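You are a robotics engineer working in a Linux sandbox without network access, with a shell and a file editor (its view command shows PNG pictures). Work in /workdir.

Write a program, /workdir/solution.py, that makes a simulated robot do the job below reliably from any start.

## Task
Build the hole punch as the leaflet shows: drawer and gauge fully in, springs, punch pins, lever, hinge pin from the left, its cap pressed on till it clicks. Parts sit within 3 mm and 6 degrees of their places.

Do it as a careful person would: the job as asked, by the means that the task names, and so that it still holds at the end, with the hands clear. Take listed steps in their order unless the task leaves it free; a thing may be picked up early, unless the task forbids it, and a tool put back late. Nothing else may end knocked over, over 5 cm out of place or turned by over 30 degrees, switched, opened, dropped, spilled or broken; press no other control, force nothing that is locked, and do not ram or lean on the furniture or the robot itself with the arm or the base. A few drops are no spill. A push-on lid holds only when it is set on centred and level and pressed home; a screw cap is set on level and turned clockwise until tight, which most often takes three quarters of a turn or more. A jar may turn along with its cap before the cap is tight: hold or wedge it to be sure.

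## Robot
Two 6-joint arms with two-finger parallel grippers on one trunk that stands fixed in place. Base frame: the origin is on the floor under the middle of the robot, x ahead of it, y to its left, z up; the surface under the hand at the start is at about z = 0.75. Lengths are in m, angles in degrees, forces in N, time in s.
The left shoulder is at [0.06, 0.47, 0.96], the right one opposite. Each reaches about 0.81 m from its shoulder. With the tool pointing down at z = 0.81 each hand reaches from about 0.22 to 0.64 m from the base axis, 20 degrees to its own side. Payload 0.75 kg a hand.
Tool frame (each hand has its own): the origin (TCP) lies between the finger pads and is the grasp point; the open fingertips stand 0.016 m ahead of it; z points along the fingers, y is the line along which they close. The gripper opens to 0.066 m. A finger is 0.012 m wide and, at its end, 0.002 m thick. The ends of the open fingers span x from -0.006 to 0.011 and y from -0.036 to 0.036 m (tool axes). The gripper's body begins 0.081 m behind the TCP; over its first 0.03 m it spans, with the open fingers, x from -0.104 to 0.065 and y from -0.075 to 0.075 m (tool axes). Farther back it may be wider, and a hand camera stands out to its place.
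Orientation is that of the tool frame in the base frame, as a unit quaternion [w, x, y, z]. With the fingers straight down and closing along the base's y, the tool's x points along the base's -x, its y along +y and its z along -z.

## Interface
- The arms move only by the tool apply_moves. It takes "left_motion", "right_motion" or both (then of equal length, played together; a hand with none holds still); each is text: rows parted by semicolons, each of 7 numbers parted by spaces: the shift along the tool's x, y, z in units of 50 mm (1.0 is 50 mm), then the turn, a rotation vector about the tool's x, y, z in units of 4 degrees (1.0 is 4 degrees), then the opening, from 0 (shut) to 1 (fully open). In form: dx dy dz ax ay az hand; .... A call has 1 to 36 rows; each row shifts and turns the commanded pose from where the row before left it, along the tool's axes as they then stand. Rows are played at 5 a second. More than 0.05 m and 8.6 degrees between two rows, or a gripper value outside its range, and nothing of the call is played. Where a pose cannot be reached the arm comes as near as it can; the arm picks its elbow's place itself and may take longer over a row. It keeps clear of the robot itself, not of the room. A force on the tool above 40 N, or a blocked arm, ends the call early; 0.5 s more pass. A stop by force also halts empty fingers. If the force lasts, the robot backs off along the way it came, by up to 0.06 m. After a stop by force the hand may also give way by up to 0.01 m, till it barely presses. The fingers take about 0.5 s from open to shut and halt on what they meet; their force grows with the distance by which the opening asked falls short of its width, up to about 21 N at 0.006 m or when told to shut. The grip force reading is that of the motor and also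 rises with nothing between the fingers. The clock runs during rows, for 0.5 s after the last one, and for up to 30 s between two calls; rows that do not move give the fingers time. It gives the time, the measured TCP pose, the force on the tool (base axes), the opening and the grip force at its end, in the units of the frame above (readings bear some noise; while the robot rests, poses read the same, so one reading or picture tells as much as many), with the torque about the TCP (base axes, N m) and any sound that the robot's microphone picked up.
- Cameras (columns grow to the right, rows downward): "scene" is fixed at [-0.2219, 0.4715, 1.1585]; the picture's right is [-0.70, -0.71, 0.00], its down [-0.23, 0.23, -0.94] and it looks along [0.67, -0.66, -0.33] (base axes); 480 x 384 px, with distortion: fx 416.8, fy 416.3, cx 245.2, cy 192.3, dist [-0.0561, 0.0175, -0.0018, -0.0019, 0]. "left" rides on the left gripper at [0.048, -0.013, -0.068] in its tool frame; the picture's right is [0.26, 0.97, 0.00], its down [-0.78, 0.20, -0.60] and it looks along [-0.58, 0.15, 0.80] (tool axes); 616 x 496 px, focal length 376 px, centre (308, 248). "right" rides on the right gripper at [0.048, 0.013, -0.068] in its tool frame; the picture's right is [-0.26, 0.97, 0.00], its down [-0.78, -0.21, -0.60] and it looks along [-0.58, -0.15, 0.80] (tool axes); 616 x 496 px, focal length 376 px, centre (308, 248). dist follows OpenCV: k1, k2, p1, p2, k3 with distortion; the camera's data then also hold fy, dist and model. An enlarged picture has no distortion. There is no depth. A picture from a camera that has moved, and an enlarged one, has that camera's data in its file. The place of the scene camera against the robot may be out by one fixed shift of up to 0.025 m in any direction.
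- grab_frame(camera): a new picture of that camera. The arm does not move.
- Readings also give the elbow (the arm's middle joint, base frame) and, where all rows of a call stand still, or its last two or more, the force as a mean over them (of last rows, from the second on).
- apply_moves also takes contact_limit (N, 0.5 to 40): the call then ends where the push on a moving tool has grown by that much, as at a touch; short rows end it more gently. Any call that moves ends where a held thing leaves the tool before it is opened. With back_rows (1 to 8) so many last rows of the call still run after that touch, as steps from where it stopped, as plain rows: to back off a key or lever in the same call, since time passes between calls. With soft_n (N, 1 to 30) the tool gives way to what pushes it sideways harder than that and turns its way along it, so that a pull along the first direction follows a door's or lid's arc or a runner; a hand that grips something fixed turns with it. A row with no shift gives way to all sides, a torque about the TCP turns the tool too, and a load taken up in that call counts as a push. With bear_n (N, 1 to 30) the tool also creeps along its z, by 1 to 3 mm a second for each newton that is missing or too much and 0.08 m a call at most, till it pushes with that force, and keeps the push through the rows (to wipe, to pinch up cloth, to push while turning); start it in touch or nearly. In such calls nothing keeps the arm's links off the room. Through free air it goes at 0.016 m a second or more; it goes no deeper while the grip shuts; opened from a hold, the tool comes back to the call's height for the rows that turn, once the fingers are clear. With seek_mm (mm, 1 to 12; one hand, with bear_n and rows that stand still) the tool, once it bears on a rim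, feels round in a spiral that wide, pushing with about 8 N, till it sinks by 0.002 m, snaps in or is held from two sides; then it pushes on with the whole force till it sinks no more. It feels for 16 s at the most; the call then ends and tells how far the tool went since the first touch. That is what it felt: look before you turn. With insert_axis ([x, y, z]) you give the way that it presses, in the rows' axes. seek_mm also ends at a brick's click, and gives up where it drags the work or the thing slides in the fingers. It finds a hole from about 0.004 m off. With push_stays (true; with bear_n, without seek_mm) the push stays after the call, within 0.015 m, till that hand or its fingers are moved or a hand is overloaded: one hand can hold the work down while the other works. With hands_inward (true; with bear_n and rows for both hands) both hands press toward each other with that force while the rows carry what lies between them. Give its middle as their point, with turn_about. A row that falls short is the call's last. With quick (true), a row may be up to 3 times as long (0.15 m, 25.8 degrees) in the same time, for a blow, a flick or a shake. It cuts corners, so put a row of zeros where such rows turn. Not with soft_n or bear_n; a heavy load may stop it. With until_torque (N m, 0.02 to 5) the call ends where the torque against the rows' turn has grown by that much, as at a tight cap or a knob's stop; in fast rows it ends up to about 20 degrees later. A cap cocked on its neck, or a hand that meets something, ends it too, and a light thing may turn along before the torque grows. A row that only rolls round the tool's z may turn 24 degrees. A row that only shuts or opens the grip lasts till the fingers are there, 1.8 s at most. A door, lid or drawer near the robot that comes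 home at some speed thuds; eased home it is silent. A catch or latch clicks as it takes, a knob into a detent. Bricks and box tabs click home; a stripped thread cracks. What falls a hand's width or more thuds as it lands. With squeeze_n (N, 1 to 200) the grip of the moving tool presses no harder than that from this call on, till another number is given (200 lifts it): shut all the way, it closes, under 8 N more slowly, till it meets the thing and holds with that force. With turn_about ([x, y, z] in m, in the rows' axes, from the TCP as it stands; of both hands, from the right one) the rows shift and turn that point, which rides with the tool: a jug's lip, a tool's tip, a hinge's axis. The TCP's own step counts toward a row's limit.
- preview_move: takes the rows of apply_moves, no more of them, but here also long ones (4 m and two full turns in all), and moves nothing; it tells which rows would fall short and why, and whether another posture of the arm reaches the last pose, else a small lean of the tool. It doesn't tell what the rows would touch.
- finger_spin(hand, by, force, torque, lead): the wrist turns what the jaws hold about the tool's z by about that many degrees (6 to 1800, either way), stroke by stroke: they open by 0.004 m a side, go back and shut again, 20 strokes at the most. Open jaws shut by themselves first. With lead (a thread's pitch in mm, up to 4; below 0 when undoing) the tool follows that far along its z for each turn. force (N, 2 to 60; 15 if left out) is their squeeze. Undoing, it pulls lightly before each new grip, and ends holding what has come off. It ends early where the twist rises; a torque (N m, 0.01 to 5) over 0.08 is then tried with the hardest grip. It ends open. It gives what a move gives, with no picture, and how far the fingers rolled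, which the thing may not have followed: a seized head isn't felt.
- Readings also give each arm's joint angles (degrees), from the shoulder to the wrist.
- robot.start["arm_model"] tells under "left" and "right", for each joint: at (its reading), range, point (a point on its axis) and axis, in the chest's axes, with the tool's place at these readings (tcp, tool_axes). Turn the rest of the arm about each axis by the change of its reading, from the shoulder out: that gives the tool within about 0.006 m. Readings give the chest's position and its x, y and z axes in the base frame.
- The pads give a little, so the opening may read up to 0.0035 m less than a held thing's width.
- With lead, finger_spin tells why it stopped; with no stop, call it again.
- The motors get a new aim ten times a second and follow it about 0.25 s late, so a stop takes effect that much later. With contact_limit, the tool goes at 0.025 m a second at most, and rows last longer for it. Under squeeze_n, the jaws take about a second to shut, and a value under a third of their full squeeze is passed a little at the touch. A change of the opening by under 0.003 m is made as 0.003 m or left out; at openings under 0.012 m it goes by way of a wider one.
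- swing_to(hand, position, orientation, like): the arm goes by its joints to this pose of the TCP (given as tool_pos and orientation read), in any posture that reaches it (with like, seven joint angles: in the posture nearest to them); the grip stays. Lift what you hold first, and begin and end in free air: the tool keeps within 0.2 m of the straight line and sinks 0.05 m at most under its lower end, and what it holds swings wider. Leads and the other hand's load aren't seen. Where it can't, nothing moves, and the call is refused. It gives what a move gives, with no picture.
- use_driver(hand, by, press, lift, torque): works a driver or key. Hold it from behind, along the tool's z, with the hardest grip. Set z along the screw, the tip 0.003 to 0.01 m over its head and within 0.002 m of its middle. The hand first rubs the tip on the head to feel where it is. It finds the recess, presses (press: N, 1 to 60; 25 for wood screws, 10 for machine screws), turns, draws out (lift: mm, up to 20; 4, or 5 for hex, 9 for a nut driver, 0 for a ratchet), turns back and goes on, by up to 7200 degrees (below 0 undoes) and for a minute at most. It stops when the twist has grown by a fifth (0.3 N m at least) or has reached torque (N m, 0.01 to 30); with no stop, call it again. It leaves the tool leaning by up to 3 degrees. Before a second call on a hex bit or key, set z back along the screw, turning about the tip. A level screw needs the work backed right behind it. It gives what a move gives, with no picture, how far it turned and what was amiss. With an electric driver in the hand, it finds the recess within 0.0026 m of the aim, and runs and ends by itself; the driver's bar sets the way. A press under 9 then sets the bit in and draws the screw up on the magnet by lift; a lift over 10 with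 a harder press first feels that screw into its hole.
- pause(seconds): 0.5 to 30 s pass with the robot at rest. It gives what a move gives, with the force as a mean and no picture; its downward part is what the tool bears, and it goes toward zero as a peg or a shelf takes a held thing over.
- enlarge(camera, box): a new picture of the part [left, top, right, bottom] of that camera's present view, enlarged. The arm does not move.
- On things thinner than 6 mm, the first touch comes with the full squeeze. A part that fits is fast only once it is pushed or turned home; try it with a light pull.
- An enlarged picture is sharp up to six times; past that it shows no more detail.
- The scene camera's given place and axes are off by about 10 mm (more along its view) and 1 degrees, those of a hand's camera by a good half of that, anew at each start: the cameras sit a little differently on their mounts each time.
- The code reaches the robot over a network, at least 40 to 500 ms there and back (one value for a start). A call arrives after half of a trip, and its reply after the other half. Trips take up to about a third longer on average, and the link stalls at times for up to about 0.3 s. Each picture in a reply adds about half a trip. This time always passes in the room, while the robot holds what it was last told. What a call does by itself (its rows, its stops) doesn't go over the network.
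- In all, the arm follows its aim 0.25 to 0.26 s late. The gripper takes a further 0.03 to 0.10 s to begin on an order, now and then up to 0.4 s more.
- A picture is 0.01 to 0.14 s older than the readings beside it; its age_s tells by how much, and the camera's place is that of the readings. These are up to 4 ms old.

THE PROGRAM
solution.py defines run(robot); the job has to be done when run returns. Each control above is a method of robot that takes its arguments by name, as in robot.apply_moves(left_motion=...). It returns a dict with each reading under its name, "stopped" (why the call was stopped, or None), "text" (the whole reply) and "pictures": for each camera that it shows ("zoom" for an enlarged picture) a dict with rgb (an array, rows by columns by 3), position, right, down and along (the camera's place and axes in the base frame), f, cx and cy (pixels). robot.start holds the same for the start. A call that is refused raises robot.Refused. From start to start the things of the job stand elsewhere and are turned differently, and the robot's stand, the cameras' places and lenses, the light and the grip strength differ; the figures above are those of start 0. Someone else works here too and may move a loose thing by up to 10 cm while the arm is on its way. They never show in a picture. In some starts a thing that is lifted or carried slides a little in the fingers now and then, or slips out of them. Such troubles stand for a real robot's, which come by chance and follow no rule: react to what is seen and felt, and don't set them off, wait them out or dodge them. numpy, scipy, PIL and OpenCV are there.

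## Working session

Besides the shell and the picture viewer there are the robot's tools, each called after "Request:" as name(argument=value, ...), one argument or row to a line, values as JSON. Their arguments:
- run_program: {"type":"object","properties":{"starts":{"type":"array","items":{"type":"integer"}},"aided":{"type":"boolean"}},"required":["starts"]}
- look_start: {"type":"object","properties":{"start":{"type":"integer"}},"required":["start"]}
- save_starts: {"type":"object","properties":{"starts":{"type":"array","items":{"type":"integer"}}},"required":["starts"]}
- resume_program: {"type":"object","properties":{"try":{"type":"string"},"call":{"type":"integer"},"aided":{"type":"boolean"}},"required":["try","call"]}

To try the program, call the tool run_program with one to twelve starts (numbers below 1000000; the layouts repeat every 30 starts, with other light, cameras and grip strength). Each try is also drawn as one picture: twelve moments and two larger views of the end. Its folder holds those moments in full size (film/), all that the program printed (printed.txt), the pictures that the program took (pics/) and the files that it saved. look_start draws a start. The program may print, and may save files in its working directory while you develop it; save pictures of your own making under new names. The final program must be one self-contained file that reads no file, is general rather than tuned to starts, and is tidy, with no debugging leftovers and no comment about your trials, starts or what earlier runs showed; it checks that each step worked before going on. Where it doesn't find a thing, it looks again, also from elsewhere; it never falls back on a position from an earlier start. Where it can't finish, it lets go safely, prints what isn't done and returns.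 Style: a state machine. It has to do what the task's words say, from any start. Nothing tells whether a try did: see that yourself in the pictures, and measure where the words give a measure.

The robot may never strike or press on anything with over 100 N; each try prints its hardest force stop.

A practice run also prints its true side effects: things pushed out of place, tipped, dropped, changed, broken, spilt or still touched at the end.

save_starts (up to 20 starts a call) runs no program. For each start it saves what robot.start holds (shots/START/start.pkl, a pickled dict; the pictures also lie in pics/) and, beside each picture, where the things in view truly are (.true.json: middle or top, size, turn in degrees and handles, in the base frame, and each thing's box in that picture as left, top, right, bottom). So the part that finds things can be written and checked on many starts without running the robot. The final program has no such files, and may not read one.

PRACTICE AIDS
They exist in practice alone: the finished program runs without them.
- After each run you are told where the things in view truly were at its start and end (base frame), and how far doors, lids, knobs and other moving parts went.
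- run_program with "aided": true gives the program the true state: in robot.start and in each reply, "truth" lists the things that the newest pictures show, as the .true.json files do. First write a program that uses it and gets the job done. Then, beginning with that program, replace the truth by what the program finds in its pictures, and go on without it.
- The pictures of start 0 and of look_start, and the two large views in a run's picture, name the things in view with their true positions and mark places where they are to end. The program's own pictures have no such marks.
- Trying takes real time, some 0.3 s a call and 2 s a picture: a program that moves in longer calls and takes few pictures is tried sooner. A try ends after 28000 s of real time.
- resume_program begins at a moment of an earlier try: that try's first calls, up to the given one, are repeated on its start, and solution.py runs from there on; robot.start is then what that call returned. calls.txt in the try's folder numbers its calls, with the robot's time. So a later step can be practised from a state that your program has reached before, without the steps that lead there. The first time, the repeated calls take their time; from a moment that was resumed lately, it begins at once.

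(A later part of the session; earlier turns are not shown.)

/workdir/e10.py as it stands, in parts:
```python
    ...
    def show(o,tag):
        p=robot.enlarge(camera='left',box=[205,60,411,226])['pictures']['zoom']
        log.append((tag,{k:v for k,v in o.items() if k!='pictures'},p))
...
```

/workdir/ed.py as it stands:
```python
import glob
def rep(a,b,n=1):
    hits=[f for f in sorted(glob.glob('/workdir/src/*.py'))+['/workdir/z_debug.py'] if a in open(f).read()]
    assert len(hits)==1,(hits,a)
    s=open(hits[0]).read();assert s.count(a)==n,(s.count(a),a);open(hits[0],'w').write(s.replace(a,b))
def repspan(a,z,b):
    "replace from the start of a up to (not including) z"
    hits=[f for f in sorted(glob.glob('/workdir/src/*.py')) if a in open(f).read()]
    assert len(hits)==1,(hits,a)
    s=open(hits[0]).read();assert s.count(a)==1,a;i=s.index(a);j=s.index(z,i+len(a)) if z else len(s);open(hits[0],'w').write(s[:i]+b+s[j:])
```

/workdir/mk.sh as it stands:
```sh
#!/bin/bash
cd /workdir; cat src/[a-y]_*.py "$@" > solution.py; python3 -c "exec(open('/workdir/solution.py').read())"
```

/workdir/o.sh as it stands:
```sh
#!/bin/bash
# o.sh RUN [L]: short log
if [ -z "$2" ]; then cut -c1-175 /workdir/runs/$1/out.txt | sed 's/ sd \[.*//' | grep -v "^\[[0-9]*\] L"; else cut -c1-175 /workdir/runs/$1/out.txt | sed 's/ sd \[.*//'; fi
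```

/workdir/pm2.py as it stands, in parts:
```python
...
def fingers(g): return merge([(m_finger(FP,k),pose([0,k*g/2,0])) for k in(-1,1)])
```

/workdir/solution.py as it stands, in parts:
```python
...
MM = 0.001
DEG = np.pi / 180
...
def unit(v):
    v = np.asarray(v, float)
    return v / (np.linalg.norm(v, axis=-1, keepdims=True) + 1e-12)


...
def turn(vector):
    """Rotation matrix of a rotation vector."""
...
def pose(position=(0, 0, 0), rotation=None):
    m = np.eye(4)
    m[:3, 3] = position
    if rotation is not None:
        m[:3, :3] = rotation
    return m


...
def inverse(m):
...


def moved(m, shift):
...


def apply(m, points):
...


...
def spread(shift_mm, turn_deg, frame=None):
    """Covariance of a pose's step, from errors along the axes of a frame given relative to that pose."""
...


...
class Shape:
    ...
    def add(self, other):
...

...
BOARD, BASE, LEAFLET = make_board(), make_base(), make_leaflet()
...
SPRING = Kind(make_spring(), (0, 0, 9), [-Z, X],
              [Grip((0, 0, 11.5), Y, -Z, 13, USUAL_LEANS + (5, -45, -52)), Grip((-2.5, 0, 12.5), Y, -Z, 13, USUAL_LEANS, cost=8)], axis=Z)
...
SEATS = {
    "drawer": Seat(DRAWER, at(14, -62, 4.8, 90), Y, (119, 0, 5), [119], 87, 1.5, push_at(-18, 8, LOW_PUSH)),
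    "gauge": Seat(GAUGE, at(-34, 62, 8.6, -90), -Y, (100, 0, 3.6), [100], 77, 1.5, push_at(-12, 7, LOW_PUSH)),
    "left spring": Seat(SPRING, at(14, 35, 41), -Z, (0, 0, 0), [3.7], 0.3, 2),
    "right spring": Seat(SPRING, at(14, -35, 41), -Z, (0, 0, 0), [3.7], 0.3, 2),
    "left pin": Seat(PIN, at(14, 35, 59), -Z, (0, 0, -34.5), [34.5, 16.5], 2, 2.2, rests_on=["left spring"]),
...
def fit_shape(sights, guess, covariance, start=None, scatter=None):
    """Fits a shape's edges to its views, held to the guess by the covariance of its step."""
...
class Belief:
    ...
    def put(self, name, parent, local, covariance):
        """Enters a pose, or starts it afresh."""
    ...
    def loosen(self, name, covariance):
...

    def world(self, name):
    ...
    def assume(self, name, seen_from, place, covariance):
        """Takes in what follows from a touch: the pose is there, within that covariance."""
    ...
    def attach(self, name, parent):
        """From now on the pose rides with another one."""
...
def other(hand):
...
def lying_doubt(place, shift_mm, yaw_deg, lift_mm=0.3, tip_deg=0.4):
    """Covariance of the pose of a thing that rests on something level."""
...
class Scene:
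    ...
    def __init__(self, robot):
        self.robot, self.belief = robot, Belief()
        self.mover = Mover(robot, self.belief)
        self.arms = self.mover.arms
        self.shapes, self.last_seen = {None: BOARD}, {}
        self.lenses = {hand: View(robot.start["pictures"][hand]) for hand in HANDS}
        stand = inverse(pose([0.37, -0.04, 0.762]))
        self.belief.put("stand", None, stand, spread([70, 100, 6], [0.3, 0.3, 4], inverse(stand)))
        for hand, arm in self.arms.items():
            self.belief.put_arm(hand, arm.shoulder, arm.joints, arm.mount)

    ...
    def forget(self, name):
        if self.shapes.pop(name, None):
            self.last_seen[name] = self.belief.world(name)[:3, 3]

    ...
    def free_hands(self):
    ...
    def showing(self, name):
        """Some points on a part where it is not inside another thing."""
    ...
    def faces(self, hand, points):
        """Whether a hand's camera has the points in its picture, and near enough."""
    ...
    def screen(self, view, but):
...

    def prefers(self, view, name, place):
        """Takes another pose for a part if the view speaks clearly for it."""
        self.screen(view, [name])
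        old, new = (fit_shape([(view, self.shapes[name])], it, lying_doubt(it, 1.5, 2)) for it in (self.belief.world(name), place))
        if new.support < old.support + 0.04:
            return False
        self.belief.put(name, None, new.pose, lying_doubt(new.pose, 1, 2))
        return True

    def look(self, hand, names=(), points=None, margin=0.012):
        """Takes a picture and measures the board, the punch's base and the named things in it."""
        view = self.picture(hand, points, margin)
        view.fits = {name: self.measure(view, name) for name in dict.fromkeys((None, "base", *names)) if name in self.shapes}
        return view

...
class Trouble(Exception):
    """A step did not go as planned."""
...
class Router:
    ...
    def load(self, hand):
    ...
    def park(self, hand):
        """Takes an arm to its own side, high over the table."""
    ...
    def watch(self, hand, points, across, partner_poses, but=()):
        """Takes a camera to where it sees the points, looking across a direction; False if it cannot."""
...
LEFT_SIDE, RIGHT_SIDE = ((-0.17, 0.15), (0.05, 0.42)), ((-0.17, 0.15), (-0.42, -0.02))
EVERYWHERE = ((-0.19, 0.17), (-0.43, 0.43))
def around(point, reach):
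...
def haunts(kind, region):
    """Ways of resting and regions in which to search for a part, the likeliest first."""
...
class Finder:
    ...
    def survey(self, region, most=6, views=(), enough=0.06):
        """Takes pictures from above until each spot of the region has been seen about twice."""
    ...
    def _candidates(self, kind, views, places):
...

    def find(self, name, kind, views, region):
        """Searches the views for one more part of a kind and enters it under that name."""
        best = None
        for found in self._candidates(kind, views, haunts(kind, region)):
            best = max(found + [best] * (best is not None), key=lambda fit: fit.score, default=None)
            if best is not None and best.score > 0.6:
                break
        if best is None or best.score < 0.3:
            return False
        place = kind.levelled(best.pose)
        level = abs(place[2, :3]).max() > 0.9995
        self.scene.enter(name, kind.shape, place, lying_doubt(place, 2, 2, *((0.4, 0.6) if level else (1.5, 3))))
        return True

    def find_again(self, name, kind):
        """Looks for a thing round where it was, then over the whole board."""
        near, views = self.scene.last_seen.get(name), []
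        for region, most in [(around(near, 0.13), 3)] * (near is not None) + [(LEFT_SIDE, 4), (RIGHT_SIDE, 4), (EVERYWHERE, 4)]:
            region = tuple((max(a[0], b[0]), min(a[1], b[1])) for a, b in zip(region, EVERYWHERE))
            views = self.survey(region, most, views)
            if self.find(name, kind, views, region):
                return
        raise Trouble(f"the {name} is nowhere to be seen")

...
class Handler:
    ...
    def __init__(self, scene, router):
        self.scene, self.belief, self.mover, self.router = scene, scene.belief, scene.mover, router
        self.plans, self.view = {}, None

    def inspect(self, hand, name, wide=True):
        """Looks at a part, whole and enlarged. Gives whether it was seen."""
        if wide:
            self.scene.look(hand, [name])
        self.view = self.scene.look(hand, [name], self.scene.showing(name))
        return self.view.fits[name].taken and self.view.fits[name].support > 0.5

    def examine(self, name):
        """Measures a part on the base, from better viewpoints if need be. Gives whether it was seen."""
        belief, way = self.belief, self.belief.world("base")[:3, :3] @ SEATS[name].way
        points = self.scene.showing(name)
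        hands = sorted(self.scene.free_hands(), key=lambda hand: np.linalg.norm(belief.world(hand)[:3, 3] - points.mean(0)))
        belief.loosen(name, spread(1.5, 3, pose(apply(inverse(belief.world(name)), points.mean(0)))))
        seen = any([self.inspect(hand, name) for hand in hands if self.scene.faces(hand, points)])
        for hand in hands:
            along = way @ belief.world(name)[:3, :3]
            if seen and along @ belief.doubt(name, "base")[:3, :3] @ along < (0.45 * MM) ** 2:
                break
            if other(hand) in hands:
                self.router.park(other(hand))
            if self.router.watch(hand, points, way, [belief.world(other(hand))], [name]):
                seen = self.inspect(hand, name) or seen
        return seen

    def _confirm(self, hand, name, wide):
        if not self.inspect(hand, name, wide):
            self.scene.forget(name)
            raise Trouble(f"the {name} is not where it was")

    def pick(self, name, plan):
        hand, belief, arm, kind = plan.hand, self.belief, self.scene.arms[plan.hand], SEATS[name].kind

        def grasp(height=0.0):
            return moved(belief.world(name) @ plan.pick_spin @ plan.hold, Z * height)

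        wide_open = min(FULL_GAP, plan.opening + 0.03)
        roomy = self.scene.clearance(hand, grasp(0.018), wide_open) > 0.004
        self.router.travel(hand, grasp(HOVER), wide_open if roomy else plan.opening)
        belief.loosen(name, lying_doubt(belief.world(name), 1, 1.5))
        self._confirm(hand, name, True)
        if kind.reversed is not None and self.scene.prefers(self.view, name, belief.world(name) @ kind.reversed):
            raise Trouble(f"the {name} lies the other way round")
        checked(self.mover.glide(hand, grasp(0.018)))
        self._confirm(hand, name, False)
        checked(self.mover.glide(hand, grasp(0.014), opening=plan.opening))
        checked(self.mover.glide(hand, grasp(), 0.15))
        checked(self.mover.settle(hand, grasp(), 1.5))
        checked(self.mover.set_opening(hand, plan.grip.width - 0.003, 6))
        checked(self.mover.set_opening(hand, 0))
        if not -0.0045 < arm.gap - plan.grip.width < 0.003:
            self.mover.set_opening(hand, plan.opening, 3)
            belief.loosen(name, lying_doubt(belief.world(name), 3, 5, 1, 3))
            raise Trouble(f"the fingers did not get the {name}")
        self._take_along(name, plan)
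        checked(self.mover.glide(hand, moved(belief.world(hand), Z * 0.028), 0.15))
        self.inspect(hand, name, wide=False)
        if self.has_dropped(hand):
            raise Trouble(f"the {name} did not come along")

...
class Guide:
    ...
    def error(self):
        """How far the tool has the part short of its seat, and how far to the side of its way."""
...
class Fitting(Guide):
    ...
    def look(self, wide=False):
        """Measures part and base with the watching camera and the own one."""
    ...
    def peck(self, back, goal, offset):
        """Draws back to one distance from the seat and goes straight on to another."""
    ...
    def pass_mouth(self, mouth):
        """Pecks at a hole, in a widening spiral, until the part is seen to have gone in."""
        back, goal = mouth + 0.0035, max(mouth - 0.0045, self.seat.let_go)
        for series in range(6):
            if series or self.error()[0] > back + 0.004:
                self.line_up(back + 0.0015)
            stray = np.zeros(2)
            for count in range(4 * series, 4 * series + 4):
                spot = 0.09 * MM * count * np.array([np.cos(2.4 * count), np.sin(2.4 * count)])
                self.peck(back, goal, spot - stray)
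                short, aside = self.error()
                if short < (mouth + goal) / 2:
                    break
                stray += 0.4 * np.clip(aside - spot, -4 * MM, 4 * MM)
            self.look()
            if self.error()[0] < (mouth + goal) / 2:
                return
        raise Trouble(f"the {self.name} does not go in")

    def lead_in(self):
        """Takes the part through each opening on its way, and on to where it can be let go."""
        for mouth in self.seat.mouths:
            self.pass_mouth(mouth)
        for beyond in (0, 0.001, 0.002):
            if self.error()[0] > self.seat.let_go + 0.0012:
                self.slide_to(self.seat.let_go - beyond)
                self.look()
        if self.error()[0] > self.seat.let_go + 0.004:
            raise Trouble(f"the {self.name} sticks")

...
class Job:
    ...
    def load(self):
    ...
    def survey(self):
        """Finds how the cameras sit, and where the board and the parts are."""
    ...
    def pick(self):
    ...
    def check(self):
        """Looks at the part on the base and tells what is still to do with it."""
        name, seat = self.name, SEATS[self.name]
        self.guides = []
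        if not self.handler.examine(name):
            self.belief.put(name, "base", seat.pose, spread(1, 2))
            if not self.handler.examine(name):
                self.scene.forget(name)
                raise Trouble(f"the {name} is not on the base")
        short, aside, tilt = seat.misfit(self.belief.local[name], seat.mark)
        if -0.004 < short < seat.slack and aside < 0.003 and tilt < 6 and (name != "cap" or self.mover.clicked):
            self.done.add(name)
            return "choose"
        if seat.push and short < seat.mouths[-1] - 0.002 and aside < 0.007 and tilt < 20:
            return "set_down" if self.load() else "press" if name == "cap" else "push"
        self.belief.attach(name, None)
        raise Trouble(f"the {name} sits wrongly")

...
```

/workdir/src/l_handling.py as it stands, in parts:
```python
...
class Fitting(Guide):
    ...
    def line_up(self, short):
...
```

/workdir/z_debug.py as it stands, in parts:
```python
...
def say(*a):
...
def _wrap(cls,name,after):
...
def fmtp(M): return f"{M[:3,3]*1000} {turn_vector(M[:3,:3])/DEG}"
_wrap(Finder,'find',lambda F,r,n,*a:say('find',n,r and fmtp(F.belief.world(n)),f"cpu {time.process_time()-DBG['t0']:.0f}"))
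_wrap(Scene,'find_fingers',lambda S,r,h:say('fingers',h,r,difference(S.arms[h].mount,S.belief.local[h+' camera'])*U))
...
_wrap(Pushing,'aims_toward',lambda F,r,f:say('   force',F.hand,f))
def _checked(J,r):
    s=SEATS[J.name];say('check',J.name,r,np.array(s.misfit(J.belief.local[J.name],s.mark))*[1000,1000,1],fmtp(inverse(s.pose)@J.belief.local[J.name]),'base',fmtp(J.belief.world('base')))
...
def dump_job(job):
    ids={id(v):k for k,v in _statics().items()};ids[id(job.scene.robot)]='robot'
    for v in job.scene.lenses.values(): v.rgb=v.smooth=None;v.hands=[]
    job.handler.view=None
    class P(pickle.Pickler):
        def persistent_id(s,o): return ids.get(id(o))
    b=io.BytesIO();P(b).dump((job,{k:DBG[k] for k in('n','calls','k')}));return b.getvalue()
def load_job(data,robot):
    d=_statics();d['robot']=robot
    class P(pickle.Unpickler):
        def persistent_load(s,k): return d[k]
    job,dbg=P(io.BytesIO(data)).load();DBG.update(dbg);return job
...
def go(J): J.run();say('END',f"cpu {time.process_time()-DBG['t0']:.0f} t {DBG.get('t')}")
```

```bash
cd /workdir; cat > e4.py <<'EOF'
from ed import *
repspan('''    def prefers(self, view, name, place):''','''    def look(self, hand''','''    def prefers(self, views, name, places, doubt):
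        """Takes one of some other poses for a part if the views together speak clearly for it."""
        for view in views:
            self.screen(view, [name])
        sights, parent = [(view, self.shapes[name]) for view in views], self.belief.parent[name]
        old = fit_shape(sights, self.belief.world(name), spread(1.5, 2, pose(self.shapes[name].middle)))
        new = max((fit_shape(sights, place, doubt) for place in places), key=lambda fit: fit.support * (fit.count > 0.6 * old.count))
        if new.support < max(old.support + 0.05, 0.43):
            return False
        self.belief.put(name, parent, inverse(self.belief.world(parent)) @ new.pose, new.covariance + spread(0.7, 1.5))
        return True

''')
repspan('''    def inspect(self, hand, name, wide=True):''','''    def pick(self, name, plan):''','''    def inspect(self, hand, name, wide=True):
        """Looks at a part, whole and enlarged. Gives the enlarged view."""
        if wide:
            self.scene.look(hand, [name])
        view = self.scene.look(hand, [name], self.scene.showing(name))
        view.clear = view.fits[name].taken and view.fits[name].support > 0.47
        return view

    def examine(self, name):
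        """Measures a part on the base, from better viewpoints if need be. Gives whether it was seen."""
        belief, seat, points = self.belief, SEATS[name], self.scene.showing(name)
        way, middle = belief.world("base")[:3, :3] @ seat.way, points.mean(0)
        hands = sorted(self.scene.free_hands(), key=lambda hand: np.linalg.norm(belief.world(hand)[:3, 3] - middle))
        belief.loosen(name, spread(1.5, 3, pose(apply(inverse(belief.world(name)), middle))))
        views = [self.inspect(hand, name) for hand in hands if self.scene.faces(hand, points)]
        for hand in hands:
            along, sights = way @ belief.world(name)[:3, :3], [middle - view.camera[:3, 3] for view in views if view.clear]
            if len(sights) >= (1 if seat.push else 2) and along @ belief.doubt(name, "base")[:3, :3] @ along < (0.45 * MM) ** 2:
                break
            if other(hand) in hands:
                self.router.park(other(hand))
            if self.router.watch(hand, points, way, [belief.world(other(hand))], [name], None if seat.push else next(iter(sights), None)):
                views.append(self.inspect(hand, name))
        return (seat.kind is SPRING and self._has_tipped(name, views)) or any(view.clear for view in views)

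    def _has_tipped(self, name, views):
        """A spring can lie aslant on the rim of its cup, which one view alone may not show."""
        foot = self.belief.world("base") @ SEATS[name].short(0.003)
        tips = [turn(Z * yaw * DEG) @ turn(X * tip * DEG) for tip in (25, 50) for yaw in range(0, 360, 45)]
        doubt = spread(2, 10, pose(SPRING.centre))
        return self.scene.prefers(views, name, [foot @ pose(rotation=tip) for tip in tips], doubt)

    def _confirm(self, hand, name, wide):
        view = self.inspect(hand, name, wide)
        if not view.clear:
            self.scene.forget(name)
            raise Trouble(f"the {name} is not where it was")
        return view

''')
rep('''        self._confirm(hand, name, True)
        if kind.end_for_end is not None and self.scene.prefers(self.view, name, belief.world(name) @ kind.end_for_end):
            raise Trouble(f"the {name} lies the other way round")
''','''        view = self._confirm(hand, name, True)
        if kind.end_for_end is not None:
            turned = belief.world(name) @ kind.end_for_end
            if self.scene.prefers([view], name, [turned], lying_doubt(turned, 1.5, 2)):
                raise Trouble(f"the {name} lies the other way round")
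''')
rep("self.plans, self.view = {}, None","self.plans = {}")
rep("    job.handler.view=None\n","")
# rim touch
rep('''    def lead_in(self):
        """Takes the part through each opening on its way, and on to where it can be let go."""
''','''    def feel_rim(self):
        """A touch beside a shallow opening tells how deep the part hangs in the fingers."""
        mouth, belief = self.seat.mouths[0], self.belief
        closing = self.sideways @ (inverse(belief.world("base")) @ belief.world(self.hand))[:3, 1]
        inward = -np.sign(closing @ self.sideways @ self.seat.pose[:3, 3]) or 1
        self.peck(mouth + 0.005, mouth - 0.0035, 0.004 * inward * closing)
        self.look()
        short, aside = self.error()
        if np.linalg.norm(aside) > 0.0023:
            place = belief.world(self.name)
            sight = np.r_[unit(apply(inverse(place), belief.world(f"{self.hand} camera")[:3, 3]) - self.point), 0, 0, 0]
            belief.loosen(self.name, np.outer(sight, sight) * (2 * MM) ** 2)
            belief.assume(self.name, "base", moved(place, self.seat.way * (short - mouth)), spread([50, 50, 0.25], 50))

    def lead_in(self):
        """Takes the part through each opening on its way, and on to where it can be let go."""
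        if self.seat.kind is SPRING:
            self.feel_rim()
''')
rep("            if series or self.error()[0] > back + 0.004:","            if series or abs(self.error()[0] - back - 0.001) > 0.003:")
# check limits
repspan('''        if -0.004 < short < seat.slack and aside''','''        self.belief.attach(name, None)''','''        in_line = aside < 0.01 and tilt < 20 if seat.push else aside < 0.003 and tilt < 6
        if in_line and -0.004 < short < seat.slack and (name != "cap" or self.mover.clicked):
            self.done.add(name)
            return "choose"
        if in_line and seat.push and short < seat.mouths[-1] - 0.002:
            return "set_down" if self.load() else "press" if name == "cap" else "push"
''')
# finding again
rep("self.shapes, self.last_seen = {None: BOARD}, {}","self.shapes, self.lost_at = {None: BOARD}, collections.defaultdict(list)")
rep('''            self.last_seen[name] = self.belief.world(name)[:3, 3]''','''            self.lost_at[name].append(self.belief.world(name)[:3, 3])''')
repspan('''    def find(self, name, kind, views, region):''','''        place = kind.levelled''','''    def find(self, name, kind, views, region, least=0.3):
        """Searches the views for one more part of a kind and enters it under that name."""
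        def merit(fit):
            return fit.score - 0.15 * sum(np.linalg.norm(fit.pose[:3, 3] - spot) < 0.006 for spot in self.scene.lost_at[name])

        best = None
        for found in self._candidates(kind, views, haunts(kind, region)):
            best = max(found + [best] * (best is not None), key=merit, default=None)
            if best is not None and merit(best) > 0.6:
                break
        if best is None or merit(best) < least:
            return False
''')
repspan('''        near, views = self.scene.last_seen''','''        raise Trouble(f"the {name} is nowhere''','''        near, views = [(around(spot, 0.13), 3) for spot in self.scene.lost_at[name][-1:]], []
        for region, most in near + [(LEFT_SIDE, 4), (RIGHT_SIDE, 4), (EVERYWHERE, 4)]:
            least = 0.25 if region is EVERYWHERE else 0.5
            region = tuple((max(a[0], b[0]), min(a[1], b[1])) for a, b in zip(region, EVERYWHERE))
            views = self.survey(region, most, views)
            if self.find(name, kind, views, region, least):
                return
''')
rep('''        if best is None or merit(best) < least:''','''        self.merit = best and merit(best)#DBG
        if best is None or merit(best) < least:''')
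rep("say('find',n,r and fmtp(F.belief.world(n)),","say('find',n,r and fmtp(F.belief.world(n)),'merit',getattr(F,'merit',0),")
rep("lambda F,r,n,*a:say('find'","lambda F,r,n,*a,**k:say('find'")
rep("def _checked(J,r):","_wrap(Fitting,'feel_rim',lambda F,r:say('   rim',np.round(F.error()[0]*1000,1),np.round(F.error()[1]*1000,1)))\n_wrap(Scene,'prefers',lambda S,r,v,n,*a:say('prefers',n,r))\ndef _checked(J,r):")
rep('''def load_job(data,robot):''','''def load_job(data,robot):
    job=_load_job(data,robot);job.scene.__dict__.setdefault('lost_at',collections.defaultdict(list));return job
def _load_job(data,robot):''')
EOF
python3 e4.py; cat mk.sh; sed -i 's|cat src/\[a-y\]_\*.py "$@" > solution.py|if [ -z "$1" ]; then cat src/[a-y]_*.py \| grep -v "#DBG" > solution.py; else cat src/[a-y]_*.py "$@" > solution.py; fi|' mk.sh; cat mk.sh; ./mk.sh z_debug.py; python3 lint.py | head -20; (python3 p5.py 10 11 12 13 14 15 16 17 > p5a.txt 2>&1 &) ; python3 p5.py 19 20 21 22 24 25 26 27; sleep 10; cat p5a.txt
```

```text
#!/bin/bash
cd /workdir; cat src/[a-y]_*.py "$@" > solution.py; python3 -c "exec(open('/workdir/solution.py').read())"
#!/bin/bash
cd /workdir; if [ -z "$1" ]; then cat src/[a-y]_*.py | grep -v "#DBG" > solution.py; else cat src/[a-y]_*.py "$@" > solution.py; fi; python3 -c "exec(open('/workdir/solution.py').read())"
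unused local first draw
unused local normal draw
unused local first add
unused local times timed
unused local index play
unused local bodies clearance
unused local inward above
unused local level way_to
unused local eye hidden
unused local axes survey
unused local near survey
unused local slack genexpr
unused local spin _options
unused local base to_seat
unused local foot _has_tipped
unused local d track
unused defs ['check', 'choose', 'give_up', 'locate', 'on_plane', 'persistent_id', 'persistent_load', 'press', 'recover', 'relay']
unused attrs ['MM', 'ends', 'index', 'line', 'merit', 'np', 'outline', 'share', 'spread']
unknown attrs ['BytesIO', 'Counter', 'Pickler', 'Unpickler', '__dict__', 'apply_moves', 'as_matrix', 'as_quat', 'b64decode', 'decompress', 'default_rng', 'defaultdict', 'enlarge', 'equations', 'format_exc', 'from_matrix', 'from_quat', 'getvalue', 'grab_frame', 'lru_cache', 'neighbors', 'normal', 'process_time', 'reduceat', 'simplices', 'swing_to', 'write']
unused globals ['os', 'copy']
19 [0.38 0.  ] ddr:r20 27cm w7 a53|gga:l12 32cm w35 a42|lsp:l20 27cm w25 a87|rsp:l20 27cm w24 a61|lpi:r20 27cm w35 a77|rpi:r20 27cm w25 a72|lle:l12 23cm w15 a73|hpi:vl20 27cm w6 a52|cca:r20 27cm w26 a39 33s
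20 [ 0.33 -0.1 ] ddr:r20 27cm w14 a31|gga:l12 32cm w26 a49|lsp:l20 27cm w25 a48|rsp:l28 27cm w25 a47|lpi:r20 23cm w15 a63|rpi:r20 23cm w15 a87|lle:vr12 27cm w15 a80|hpi:vl20 23cm w8 a62|cca:r20 27cm w22 a62 28s
21 [ 0.33 -0.1 ] ddr:r20 27cm w14 a31|gga:l20 32cm w14 a45|lsp:l20 27cm w25 a48|rsp:l28 23cm w15 a47|lpi:r20 23cm w15 a63|rpi:r20 23cm w15 a87|lle:vr12 27cm w15 a80|hpi:vl20 23cm w8 a62|cca:r20 27cm w22 a62 27s
22 [ 0.33 -0.15] ddr:r20 27cm w14 a42|gga:l20 32cm w14 a45|lsp:r28 23cm w15 a77|rsp:r20 27cm w15 a42|lpi:r20 23cm w15 a72|rpi:r20 27cm w15 a43|lle:vr12 27cm w15 a80|hpi:vl20 27cm w6 a52|cca:r20 23cm w37 a59 28s
24 [0.33 0.05] ddr:r20 27cm w14 a31|gga:l20 32cm w27 a29|lsp:l20 27cm w25 a63|rsp:l20 27cm w24 a61|lpi:r20 27cm w35 a77|rpi:r20 27cm w25 a56|lle:l12 23cm w15 a73|hpi:vl20 23cm w8 a62|cca:r20 27cm w22 a62 30s
25 [ 0.33 -0.05] ddr:r20 27cm w14 a31|gga:l12 32cm w26 a49|lsp:l20 27cm w15 a63|rsp:l20 27cm w25 a48|lpi:r20 27cm w35 a62|rpi:r20 23cm w15 a72|lle:l20 23cm w15 a72|hpi:vl20 23cm w8 a62|cca:r20 27cm w22 a62 23s
26 [ 0.33 -0.15] ddr:r20 27cm w14 a42|gga:vl20 32cm w14 a45|lsp:r20 23cm w15 a78|rsp:r20 27cm w15 a42|lpi:r20 23cm w15 a72|rpi:r20 27cm w15 a43|lle:vr12 27cm w15 a80|hpi:vl20 27cm w6 a52|cca:r20 23cm w37 a59 31s
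27 [ 0.33 -0.1 ] ddr:r12 27cm w8 a44|gga:vl20 32cm w14 a45|lsp:l20 27cm w25 a48|rsp:l28 27cm w25 a47|lpi:r20 23cm w15 a63|rpi:r20 23cm w15 a87|lle:vr12 27cm w15 a80|hpi:vl20 23cm w8 a62|cca:r20 27cm w22 a62 31s
10 [0.38 0.  ] ddr:r20 27cm w7 a53|gga:l20 32cm w27 a29|lsp:l20 27cm w25 a87|rsp:l20 27cm w24 a61|lpi:r20 27cm w35 a77|rpi:r20 27cm w25 a72|lle:l12 23cm w15 a73|hpi:vl20 27cm w6 a52|cca:r20 27cm w26 a39 33s
11 [ 0.33 -0.05] ddr:r20 27cm w14 a31|gga:l12 32cm w26 a49|lsp:l20 27cm w15 a63|rsp:l20 27cm w25 a48|lpi:r20 27cm w35 a62|rpi:r20 23cm w15 a72|lle:l20 23cm w15 a72|hpi:vl20 23cm w8 a62|cca:r20 27cm w22 a62 23s
12 [ 0.33 -0.05] ddr:r20 27cm w14 a31|gga:l20 32cm w26 a51|lsp:l20 27cm w15 a63|rsp:l20 27cm w25 a48|lpi:r20 27cm w35 a62|rpi:r20 23cm w15 a72|lle:l20 23cm w15 a72|hpi:vl20 23cm w8 a62|cca:r20 27cm w22 a62 23s
13 [ 0.33 -0.05] ddr:r12 27cm w9 a54|gga:l20 32cm w26 a51|lsp:l20 27cm w15 a63|rsp:l20 27cm w25 a48|lpi:r20 27cm w35 a62|rpi:r20 23cm w15 a72|lle:l20 23cm w15 a72|hpi:vl20 23cm w8 a62|cca:r20 27cm w22 a62 22s
14 [ 0.33 -0.05] ddr:r20 27cm w14 a31|gga:l20 32cm w26 a51|lsp:l20 27cm w15 a63|rsp:l20 27cm w25 a48|lpi:r20 27cm w35 a62|rpi:r20 23cm w15 a72|lle:l20 23cm w15 a72|hpi:vl20 23cm w8 a62|cca:r20 27cm w22 a62 22s
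15 [ 0.33 -0.1 ] ddr:r20 27cm w14 a31|gga:l20 32cm w14 a45|lsp:l20 27cm w25 a48|rsp:r20 27cm w15 a42|lpi:r20 23cm w15 a87|rpi:r20 30cm w12 a59|lle:vr12 27cm w15 a80|hpi:vl20 23cm w8 a62|cca:r20 27cm w22 a62 25s
16 [0.38 0.  ] ddr:vr20 27cm w7 a53|gga:l20 32cm w27 a29|lsp:l20 27cm w25 a87|rsp:l20 27cm w24 a61|lpi:r20 27cm w35 a77|rpi:r20 27cm w25 a72|lle:l12 23cm w15 a73|hpi:vl20 27cm w6 a52|cca:r20 27cm w26 a39 36s
17 [0.42 0.  ] ddr:r20 23cm w9 a53|gga:l20 32cm w20 a21|lsp:l20 27cm w15 a72|rsp:l28 23cm w15 a62|lpi:r28 27cm w35 a89|rpi:r20 23cm w15 a87|lle:l20 23cm w15 a87|hpi:vl20 23cm w8 a62|cca:r20 27cm w34 a48 36s
```

```bash
cd /workdir; cat > e5.py <<'EOF'
from ed import *
rep("            if series or abs(self.error()[0] - back - 0.001) > 0.003:","            if series or self.error()[0] > back + 0.004:")
rep('''spread([50, 50, 0.25], 50))
''','''spread([50, 50, 0.25], 50))
        self.line_up(mouth + 0.005)
''')
rep("say('   rim',","say('   rim done',")
EOF
python3 e5.py; ./mk.sh z_debug.py
```

```text
(no output)
```

Request:
run_program(
  starts=[35,53,46,56,57,32],
)

```text
start 35: the program ran to its end; ended at 642 s after 258 calls; force stops 0; side effects: punch spring is still touched; picture: runs/037_start35/film.png
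truly, at the start (base frame, m): chip drawer middle [0.291, -0.4, 0.771], turned -141.0 degrees; paper gauge middle [0.277, 0.187, 0.773], turned 93.0 degrees; return spring middle [0.469, -0.037, 0.771], turned 99.0 degrees; punch pin middle [0.439, -0.222, 0.783], turned 53.0 degrees; return spring middle [0.436, 0.05, 0.771], turned -23.0 degrees; punch pin middle [0.437, -0.325, 0.783], turned -90.0 degrees; punch lever middle [0.379, 0.125, 0.779], turned -90.0 degrees; hinge pin middle [0.384, -0.416, 0.774], turned 0.0 degrees; pin cap middle [0.44, -0.428, 0.774], turned -157.0 degrees; punch base middle [0.325, -0.15, 0.806], turned -90.0 degrees; punch parts board middle [0.345, -0.15, 0.765], turned -90.0 degrees; punch leaflet middle [0.603, -0.13, 0.883], turned -90.0 degrees; index card middle [0.61, 0.22, 0.751], turned -87.0 degrees
truly, at the end (base frame, m): chip drawer middle [0.339, -0.163, 0.775], turned -89.0 degrees; paper gauge middle [0.291, -0.133, 0.782], turned -89.0 degrees; return spring middle [0.469, -0.037, 0.771], turned 99.0 degrees; punch pin middle [0.439, -0.222, 0.783], turned 53.0 degrees; return spring middle [0.311, -0.403, 1.0], turned -95.0 degrees; punch pin middle [0.437, -0.325, 0.783], turned -90.0 degrees; punch lever middle [0.379, 0.125, 0.779], turned -90.0 degrees; hinge pin middle [0.384, -0.416, 0.774], turned 0.0 degrees; pin cap middle [0.44, -0.428, 0.774], turned -157.0 degrees; punch base middle [0.325, -0.15, 0.806], turned -89.0 degrees; punch parts board middle [0.345, -0.15, 0.765], turned -90.0 degrees; punch leaflet middle [0.603, -0.13, 0.883], turned -90.0 degrees; index card middle [0.61, 0.22, 0.751], turned -87.0 degrees
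truly, parts that move: white-clipped folder cover turns from 0 (shut) to 182 (open) degrees: -0 at the start, -0 to -0 on the way, -0 at the end
Trouble in pick: the robot stopped: stopped in row 8 (right hand): the held thing left the tool; the commanded pose is now the measured one
Trouble in pick: the robot stopped: stopped in row 9 (right hand): the held thing left the tool; the commanded pose is now the measured one
Trouble in insert: the left spring is not as it should be
Trouble in insert: the left spring is not as it should be
Not done: left spring, right spring, left pin, right pin, lever, hinge pin, cap

start 53: the program ran to its end; ended at 1160 s after 562 calls; force stops 0; side effects: none; picture: runs/037_start53/film.png
truly, at the start (base frame, m): chip drawer middle [0.275, -0.199, 0.771], turned -107.0 degrees; paper gauge middle [0.243, 0.263, 0.773], turned -90.0 degrees; return spring middle [0.461, 0.095, 0.771], turned -10.0 degrees; punch pin middle [0.45, -0.084, 0.783], turned -25.0 degrees; return spring middle [0.47, 0.175, 0.771], turned 134.0 degrees; punch pin middle [0.421, -0.16, 0.783], turned 89.0 degrees; punch lever middle [0.379, 0.275, 0.779], turned -90.0 degrees; hinge pin middle [0.384, -0.266, 0.774], turned 0.0 degrees; pin cap middle [0.44, -0.278, 0.774], turned -157.0 degrees; punch base middle [0.325, 0.0, 0.806], turned -90.0 degrees; punch parts board middle [0.345, 0.0, 0.765], turned -90.0 degrees; punch leaflet middle [0.614, -0.025, 0.883], turned -85.0 degrees; index card middle [0.61, 0.37, 0.751], turned -87.0 degrees
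truly, at the end (base frame, m): paper gauge middle [0.292, 0.016, 0.782], turned -89.0 degrees; return spring middle [0.341, -0.036, 0.812], turned -40.0 degrees; punch pin middle [0.34, 0.034, 0.808], turned -10.0 degrees; return spring middle [0.339, 0.033, 0.812], turned 119.0 degrees; punch pin middle [0.34, -0.037, 0.808], turned 106.0 degrees; punch lever middle [0.325, -0.002, 0.838], turned -89.0 degrees; hinge pin middle [0.37, -0.001, 0.84], turned -179.0 degrees; index card middle [0.61, 0.37, 0.751], turned -87.0 degrees
truly, parts that move: manila folder cover turns from 0 (shut) to 182 (open) degrees: -0 at the start, -0 to -0 on the way, -0 at the end; white-clipped folder cover turns from 0 (shut) to 182 (open) degrees: -0 at the start, -0 to -0 on the way, -0 at the end
Trouble in pick: the drawer is not where it was
Trouble in insert: there is no free way for the left hand
The hole punch is built.

start 46: the program ran to its end; ended at 1258 s after 554 calls; force stops 0; side effects: punch cap is still touched; picture: runs/037_start46/film.png
truly, at the start (base frame, m): chip drawer middle [0.345, -0.304, 0.771], turned 45.0 degrees; paper gauge middle [0.293, 0.263, 0.773], turned -90.0 degrees; return spring middle [0.48, 0.083, 0.771], turned 114.0 degrees; punch pin middle [0.477, -0.07, 0.783], turned 11.0 degrees; return spring middle [0.506, 0.193, 0.771], turned -64.0 degrees; punch pin middle [0.487, -0.175, 0.783], turned -90.0 degrees; punch lever middle [0.429, 0.275, 0.779], turned -90.0 degrees; hinge pin middle [0.434, -0.266, 0.774], turned 0.0 degrees; pin cap middle [0.49, -0.278, 0.774], turned -157.0 degrees; punch base middle [0.375, 0.0, 0.806], turned -90.0 degrees; punch parts board middle [0.395, 0.0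, 0.765], turned -90.0 degrees; stationery drawer middle [0.364, 0.05, 0.637], slid to 0.0 (shut 0.0, open 0.27); punch leaflet middle [0.659, -0.013, 0.883], turned -91.0 degrees
truly, at the end (base frame, m): chip drawer middle [0.389, -0.012, 0.775], turned -90.0 degrees; paper gauge middle [0.342, 0.019, 0.782], turned -90.0 degrees; return spring middle [0.39, -0.035, 0.812], turned 97.0 degrees; punch pin middle [0.39, -0.035, 0.808], turned 146.0 degrees; punch lever middle [0.374, 0.0, 0.838], turned -90.0 degrees; hinge pin middle [0.419, 0.001, 0.84], turned 0.0 degrees; pin cap middle [0.307, -0.404, 1.007], turned -164.0 degrees; index card middle [0.66, 0.37, 0.751], turned -87.0 degrees
truly, parts that move: stationery drawer slides from 0 (shut) to 270 (open) mm: 0 at the start, 0 to 0 on the way, 0 at the end; white-clipped folder cover turns from 0 (shut) to 182 (open) degrees: -0 at the start, -0 to -0 on the way, -0 at the end; navy folder cover turns from 0 (shut) to 182 (open) degrees: -0 at the start, -0 to -0 on the way, -0 at the end
Trouble in pick: the gauge is not where it was
Trouble in insert: there is no free way for the left hand
Trouble in insert: there is no free way for the left hand
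Trouble in insert: there is no free way for the left hand
Not done: hinge pin, cap

start 56: the program ran to its end; ended at 1087 s after 587 calls; force stops 0; side effects: none; picture: runs/037_start56/film.png
truly, at the start (base frame, m): chip drawer middle [0.259, -0.482, 0.771], turned -80.0 degrees; paper gauge middle [0.268, 0.179, 0.773], turned 129.0 degrees; return spring middle [0.448, -0.085, 0.771], turned 65.0 degrees; punch pin middle [0.433, -0.183, 0.783], turned 51.0 degrees; return spring middle [0.43, 0.025, 0.771], turned -90.0 degrees; punch pin middle [0.463, -0.31, 0.783], turned -170.0 degrees; punch lever middle [0.379, 0.125, 0.779], turned -90.0 degrees; hinge pin middle [0.384, -0.416, 0.774], turned 0.0 degrees; pin cap middle [0.44, -0.428, 0.774], turned -157.0 degrees; punch base middle [0.325, -0.15, 0.806], turned -90.0 degrees; punch parts board middle [0.345, -0.15, 0.765], turned -90.0 degrees; punch leaflet middle [0.602, -0.198, 0.883], turned -89.0 degrees
truly, at the end (base frame, m): chip drawer middle [0.34, -0.165, 0.775], turned -91.0 degrees; paper gauge middle [0.293, -0.133, 0.782], turned -91.0 degrees; return spring middle [0.339, -0.187, 0.812], turned 26.0 degrees; punch pin middle [0.341, -0.118, 0.808], turned -41.0 degrees; return spring middle [0.342, -0.117, 0.812], turned -160.0 degrees; punch pin middle [0.339, -0.187, 0.808], turned -144.0 degrees; punch lever middle [0.325, -0.152, 0.838], turned -91.0 degrees; hinge pin middle [0.37, -0.153, 0.84], turned 179.0 degrees; pin cap middle [0.369, -0.218, 0.84], turned 179.0 degrees; punch base middle [0.326, -0.152, 0.806], turned -91.0 degrees; punch parts board middle [0.345, -0.15, 0.765], turned -90.0 degrees; punch leaflet middle [0.602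, -0.198, 0.883], turned -89.0 degrees; index card middle [0.61, 0.22, 0.751], turned -87.0 degrees
truly, parts that move: white-clipped folder cover turns from 0 (shut) to 182 (open) degrees: -0 at the start, -0 to -0 on the way, -0 at the end; navy folder cover turns from 0 (shut) to 182 (open) degrees: -0 at the start, -0 to -0 on the way, -0 at the end
Trouble in pick: the right spring is not where it was
Trouble in insert: there is no free way for the left hand
The hole punch is built.

start 57: the program ran to its end; ended at 1130 s after 515 calls; force stops 0; side effects: punch axle is still touched; picture: runs/037_start57/film.png
truly, at the start (base frame, m): chip drawer middle [0.291, -0.324, 0.771], turned -127.0 degrees; paper gauge middle [0.263, 0.195, 0.773], turned 119.0 degrees; return spring middle [0.403, -0.014, 0.772], turned 90.0 degrees; punch pin middle [0.45, -0.136, 0.783], turned -27.0 degrees; return spring middle [0.429, 0.008, 0.771], turned -55.0 degrees; punch pin middle [0.437, -0.275, 0.783], turned -90.0 degrees; punch lever middle [0.379, 0.175, 0.779], turned -90.0 degrees; hinge pin middle [0.385, -0.366, 0.774], turned 0.0 degrees; pin cap middle [0.44, -0.378, 0.774], turned -157.0 degrees; punch base middle [0.325, -0.1, 0.806], turned -90.0 degrees; punch parts board middle [0.345, -0.1, 0.765], turned -90.0 degrees; punch leaflet middle [0.612, -0.086, 0.883], turned -87.0 degrees; index card middle [0.61, 0.27, 0.751], turned -87.0 degrees
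truly, at the end (base frame, m): chip drawer middle [0.347, -0.152, 0.775], turned -89.0 degrees; paper gauge middle [0.298, -0.121, 0.782], turned -89.0 degrees; return spring middle [0.347, -0.174, 0.812], turned 104.0 degrees; punch pin middle [0.347, -0.174, 0.808], turned 75.0 degrees; punch lever middle [0.332, -0.139, 0.838], turned -89.0 degrees; hinge pin middle [0.37, 0.384, 0.994], turned 164.0 degrees; pin cap middle [0.44, -0.378, 0.774], turned -157.0 degrees; punch base middle [0.333, -0.14, 0.806], turned -89.0 degrees; punch parts board middle [0.345, -0.1, 0.765], turned -90.0 degrees; punch leaflet middle [0.612, -0.086, 0.883], turned -87.0 degrees; index card middle [0.61, 0.27, 0.751], turned -87.0 degrees
truly, parts that move: white-clipped folder cover turns from 0 (shut) to 182 (open) degrees: -0 at the start, -0 to -0 on the way, -0 at the end; navy folder cover turns from 0 (shut) to 182 (open) degrees: -0 at the start, -0 to -0 on the way, -0 at the end
Trouble in pick: the right spring is not where it was
Trouble in insert: the base is not as it should be
Trouble in recover: the base is nowhere to be seen
Trouble in recover: the base is nowhere to be seen
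Trouble in recover: the base is nowhere to be seen
Not done: lever, hinge pin, cap

start 32: the program ran to its end; ended at 1011 s after 573 calls; force stops 0; side effects: none; picture: runs/037_start32/film.png
truly, at the start (base frame, m): chip drawer middle [0.382, -0.209, 0.771], turned -61.0 degrees; paper gauge middle [0.356, 0.392, 0.775], turned -115.0 degrees; return spring middle [0.543, 0.136, 0.771], turned 50.0 degrees; punch pin middle [0.562, -0.056, 0.783], turned 58.0 degrees; return spring middle [0.565, 0.197, 0.771], turned -53.0 degrees; punch pin middle [0.515, -0.09, 0.783], turned -55.0 degrees; punch lever middle [0.479, 0.325, 0.779], turned -90.0 degrees; hinge pin middle [0.485, -0.216, 0.774], turned 0.0 degrees; pin cap middle [0.54, -0.228, 0.774], turned -157.0 degrees; punch base middle [0.425, 0.05, 0.806], turned -90.0 degrees; punch parts board middle [0.445, 0.05, 0.765], turned -90.0 degrees; punch leaflet middle [0.706, 0.033, 0.883], turned -92.0 degrees; stationery drawer middle [0.414, 0.1, 0.637], slid to 0.0 (shut 0.0, open 0.27)
truly, at the end (base frame, m): chip drawer middle [0.439, 0.037, 0.775], turned -89.0 degrees; paper gauge middle [0.391, 0.067, 0.782], turned -89.0 degrees; return spring middle [0.44, 0.015, 0.812], turned 63.0 degrees; punch pin middle [0.439, 0.084, 0.808], turned 73.0 degrees; return spring middle [0.439, 0.085, 0.812], turned -84.0 degrees; punch pin middle [0.44, 0.015, 0.808], turned -80.0 degrees; punch lever middle [0.424, 0.049, 0.838], turned -89.0 degrees; hinge pin middle [0.469, 0.05, 0.84], turned -179.0 degrees; pin cap middle [0.47, -0.015, 0.84], turned 177.0 degrees; punch base middle [0.425, 0.049, 0.806], turned -89.0 degrees
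truly, parts that move: stationery drawer slides from 0 (shut) to 270 (open) mm: 0 at the start, 0 to 0 on the way, 0 at the end; navy folder cover turns from 0 (shut) to 182 (open) degrees: -0 at the start, -0 to -0 on the way, -0 at the end; white-clipped folder cover turns from 0 (shut) to 182 (open) degrees: -0 at the start, -0 to -0 on the way, -0 at the end
Trouble in insert: the left pin is not as it should be
The hole punch is built.
```

```bash
cd /workdir; ./o.sh 037_start35 L | sed -n '/pick left spring/,$p' | cut -c1-160 | head -90
```

```text
[206] ==== S25 pick left spring ('right', 28) cpu 155 t 506.6
[209] L84 right z1.0 board:0.90/293(0.7,0.1d) left spring:0.80/49(2.1,0.1d)
[210] L85 right z3.3 board:0.95/27(0.3,0.1d) left spring:0.62/191(0.5,0.8d)
[212] L86 right z3.1 board:0.68/54(0.4,0.1d) left spring:0.61/184(0.2,0.3d)
[219] L87 right z2.9 board:0.66/148(0.6,0.3d) left spring:0.50/166(0.6,1.2d)
[219] picked left spring right 28 gap 11.5 slip [ 0.05  0.06 -1.1  -0.22 -1.41 -0.46]
[219] ==== S26 insert left spring ('right', 28) cpu 156 t 536.5
[222] L88 right z1.0 board:0.90/304(1.0,0.2d) base:0.70/490(0.5,0.1d)
[223] watch left True [101.06 236.16 117.4 ]
[224] L89 left z1.0 board:0.89/397(1.0,0.1d) base:0.71/467(0.1,0.1d)
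[226] L90 left z1.0 board:0.88/395(0.1,0.0d) base:0.72/466(0.1,0.1d) left spring:0.63/16(1.0,0.0d)
[227] L91 left z4.4 board:0.99/61(0.1,0.1d) base:0.72/490(0.0,0.0d) left spring:0.58/63(0.6,1.2d)
[228] L92 right z1.0 board:0.92/222(0.1,0.1d) base:0.68/490(0.7,0.1d) left spring:0.51/58(0.1,0.0d)
[229] L93 right z1.8 board:0.94/104(0.0,0.0d) base:0.69/443(0.1,0.1d) left spring:0.48/99(0.1,0.4d)
[229]    F r look short 18.3 aside [-2.4  1.5] rot [0.1 1.7 0.3] F [-2.6 -6.7  0.5] base [ 0.39 -0.29] 0.6
[230]    F r peck 0.2 short 5.0 aside [2.5 1.7] rot [-0.7 -0.7 -0. ] F [-1.4 -0.4  9.1]
[231] L94 left z4.3 board:1.00/39(0.1,0.0d) base:0.73/490(0.5,0.0d) left spring:0.85/16(1.4,0.0d)
[232] L95 right z1.8 board:0.94/107(0.5,0.2d) base:0.69/415(1.0,0.2d) left spring:0.49/98(0.1,0.2d)
[232] PRINT Trouble in insert: the left spring is not as it should be
[232] ==== S27 recover left spring ('right', 28) cpu 159 t 559.7
[239] L96 left z1.0 board:0.95/345(0.7,0.2d) base:0.75/409(0.2,0.1d)
[241] ==== S28 choose left spring ('right', 28) cpu 159 t 594.3
[241] ==== S29 insert left spring ('right', 28) cpu 159 t 594.3
[243] L97 right z1.0 board:0.91/298(0.8,0.2d) base:0.69/490(0.6,0.1d)
[244] watch left True [102.87 238.24 116.29]
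[245] L98 left z1.0 board:0.89/415(1.1,0.1d) base:0.72/458(0.1,0.1d)
[247] L99 left z1.0 board:0.89/412(0.1,0.0d) base:0.71/459(0.1,0.0d) left spring:0.53/10!(0.0,0.0d)
[248] L100 left z4.4 board:0.99/58(0.1,0.0d) base:0.69/490(0.1,0.0d) left spring:0.47/31(0.9,0.1d)
[249] L101 right z1.0 board:0.93/216(0.1,0.0d) base:0.70/490(0.5,0.1d) left spring:0.47/63(0.1,0.1d)
[250] L102 right z1.8 board:0.94/91(0.1,0.0d) base:0.67/432(0.1,0.1d) left spring:0.44/102(0.1,0.2d)
[250] PRINT Trouble in insert: the left spring is not as it should be
[250] ==== S30 recover left spring ('right', 28) cpu 161 t 609.0
[256] L103 left z1.0 board:0.95/348(0.8,0.2d) base:0.74/404(0.1,0.1d)
[258] DEV STOP
[258] PRINT Not done: left spring, right spring, left pin, right pin, lever, hinge pin, cap
[258] END cpu 162 t 642.3
```

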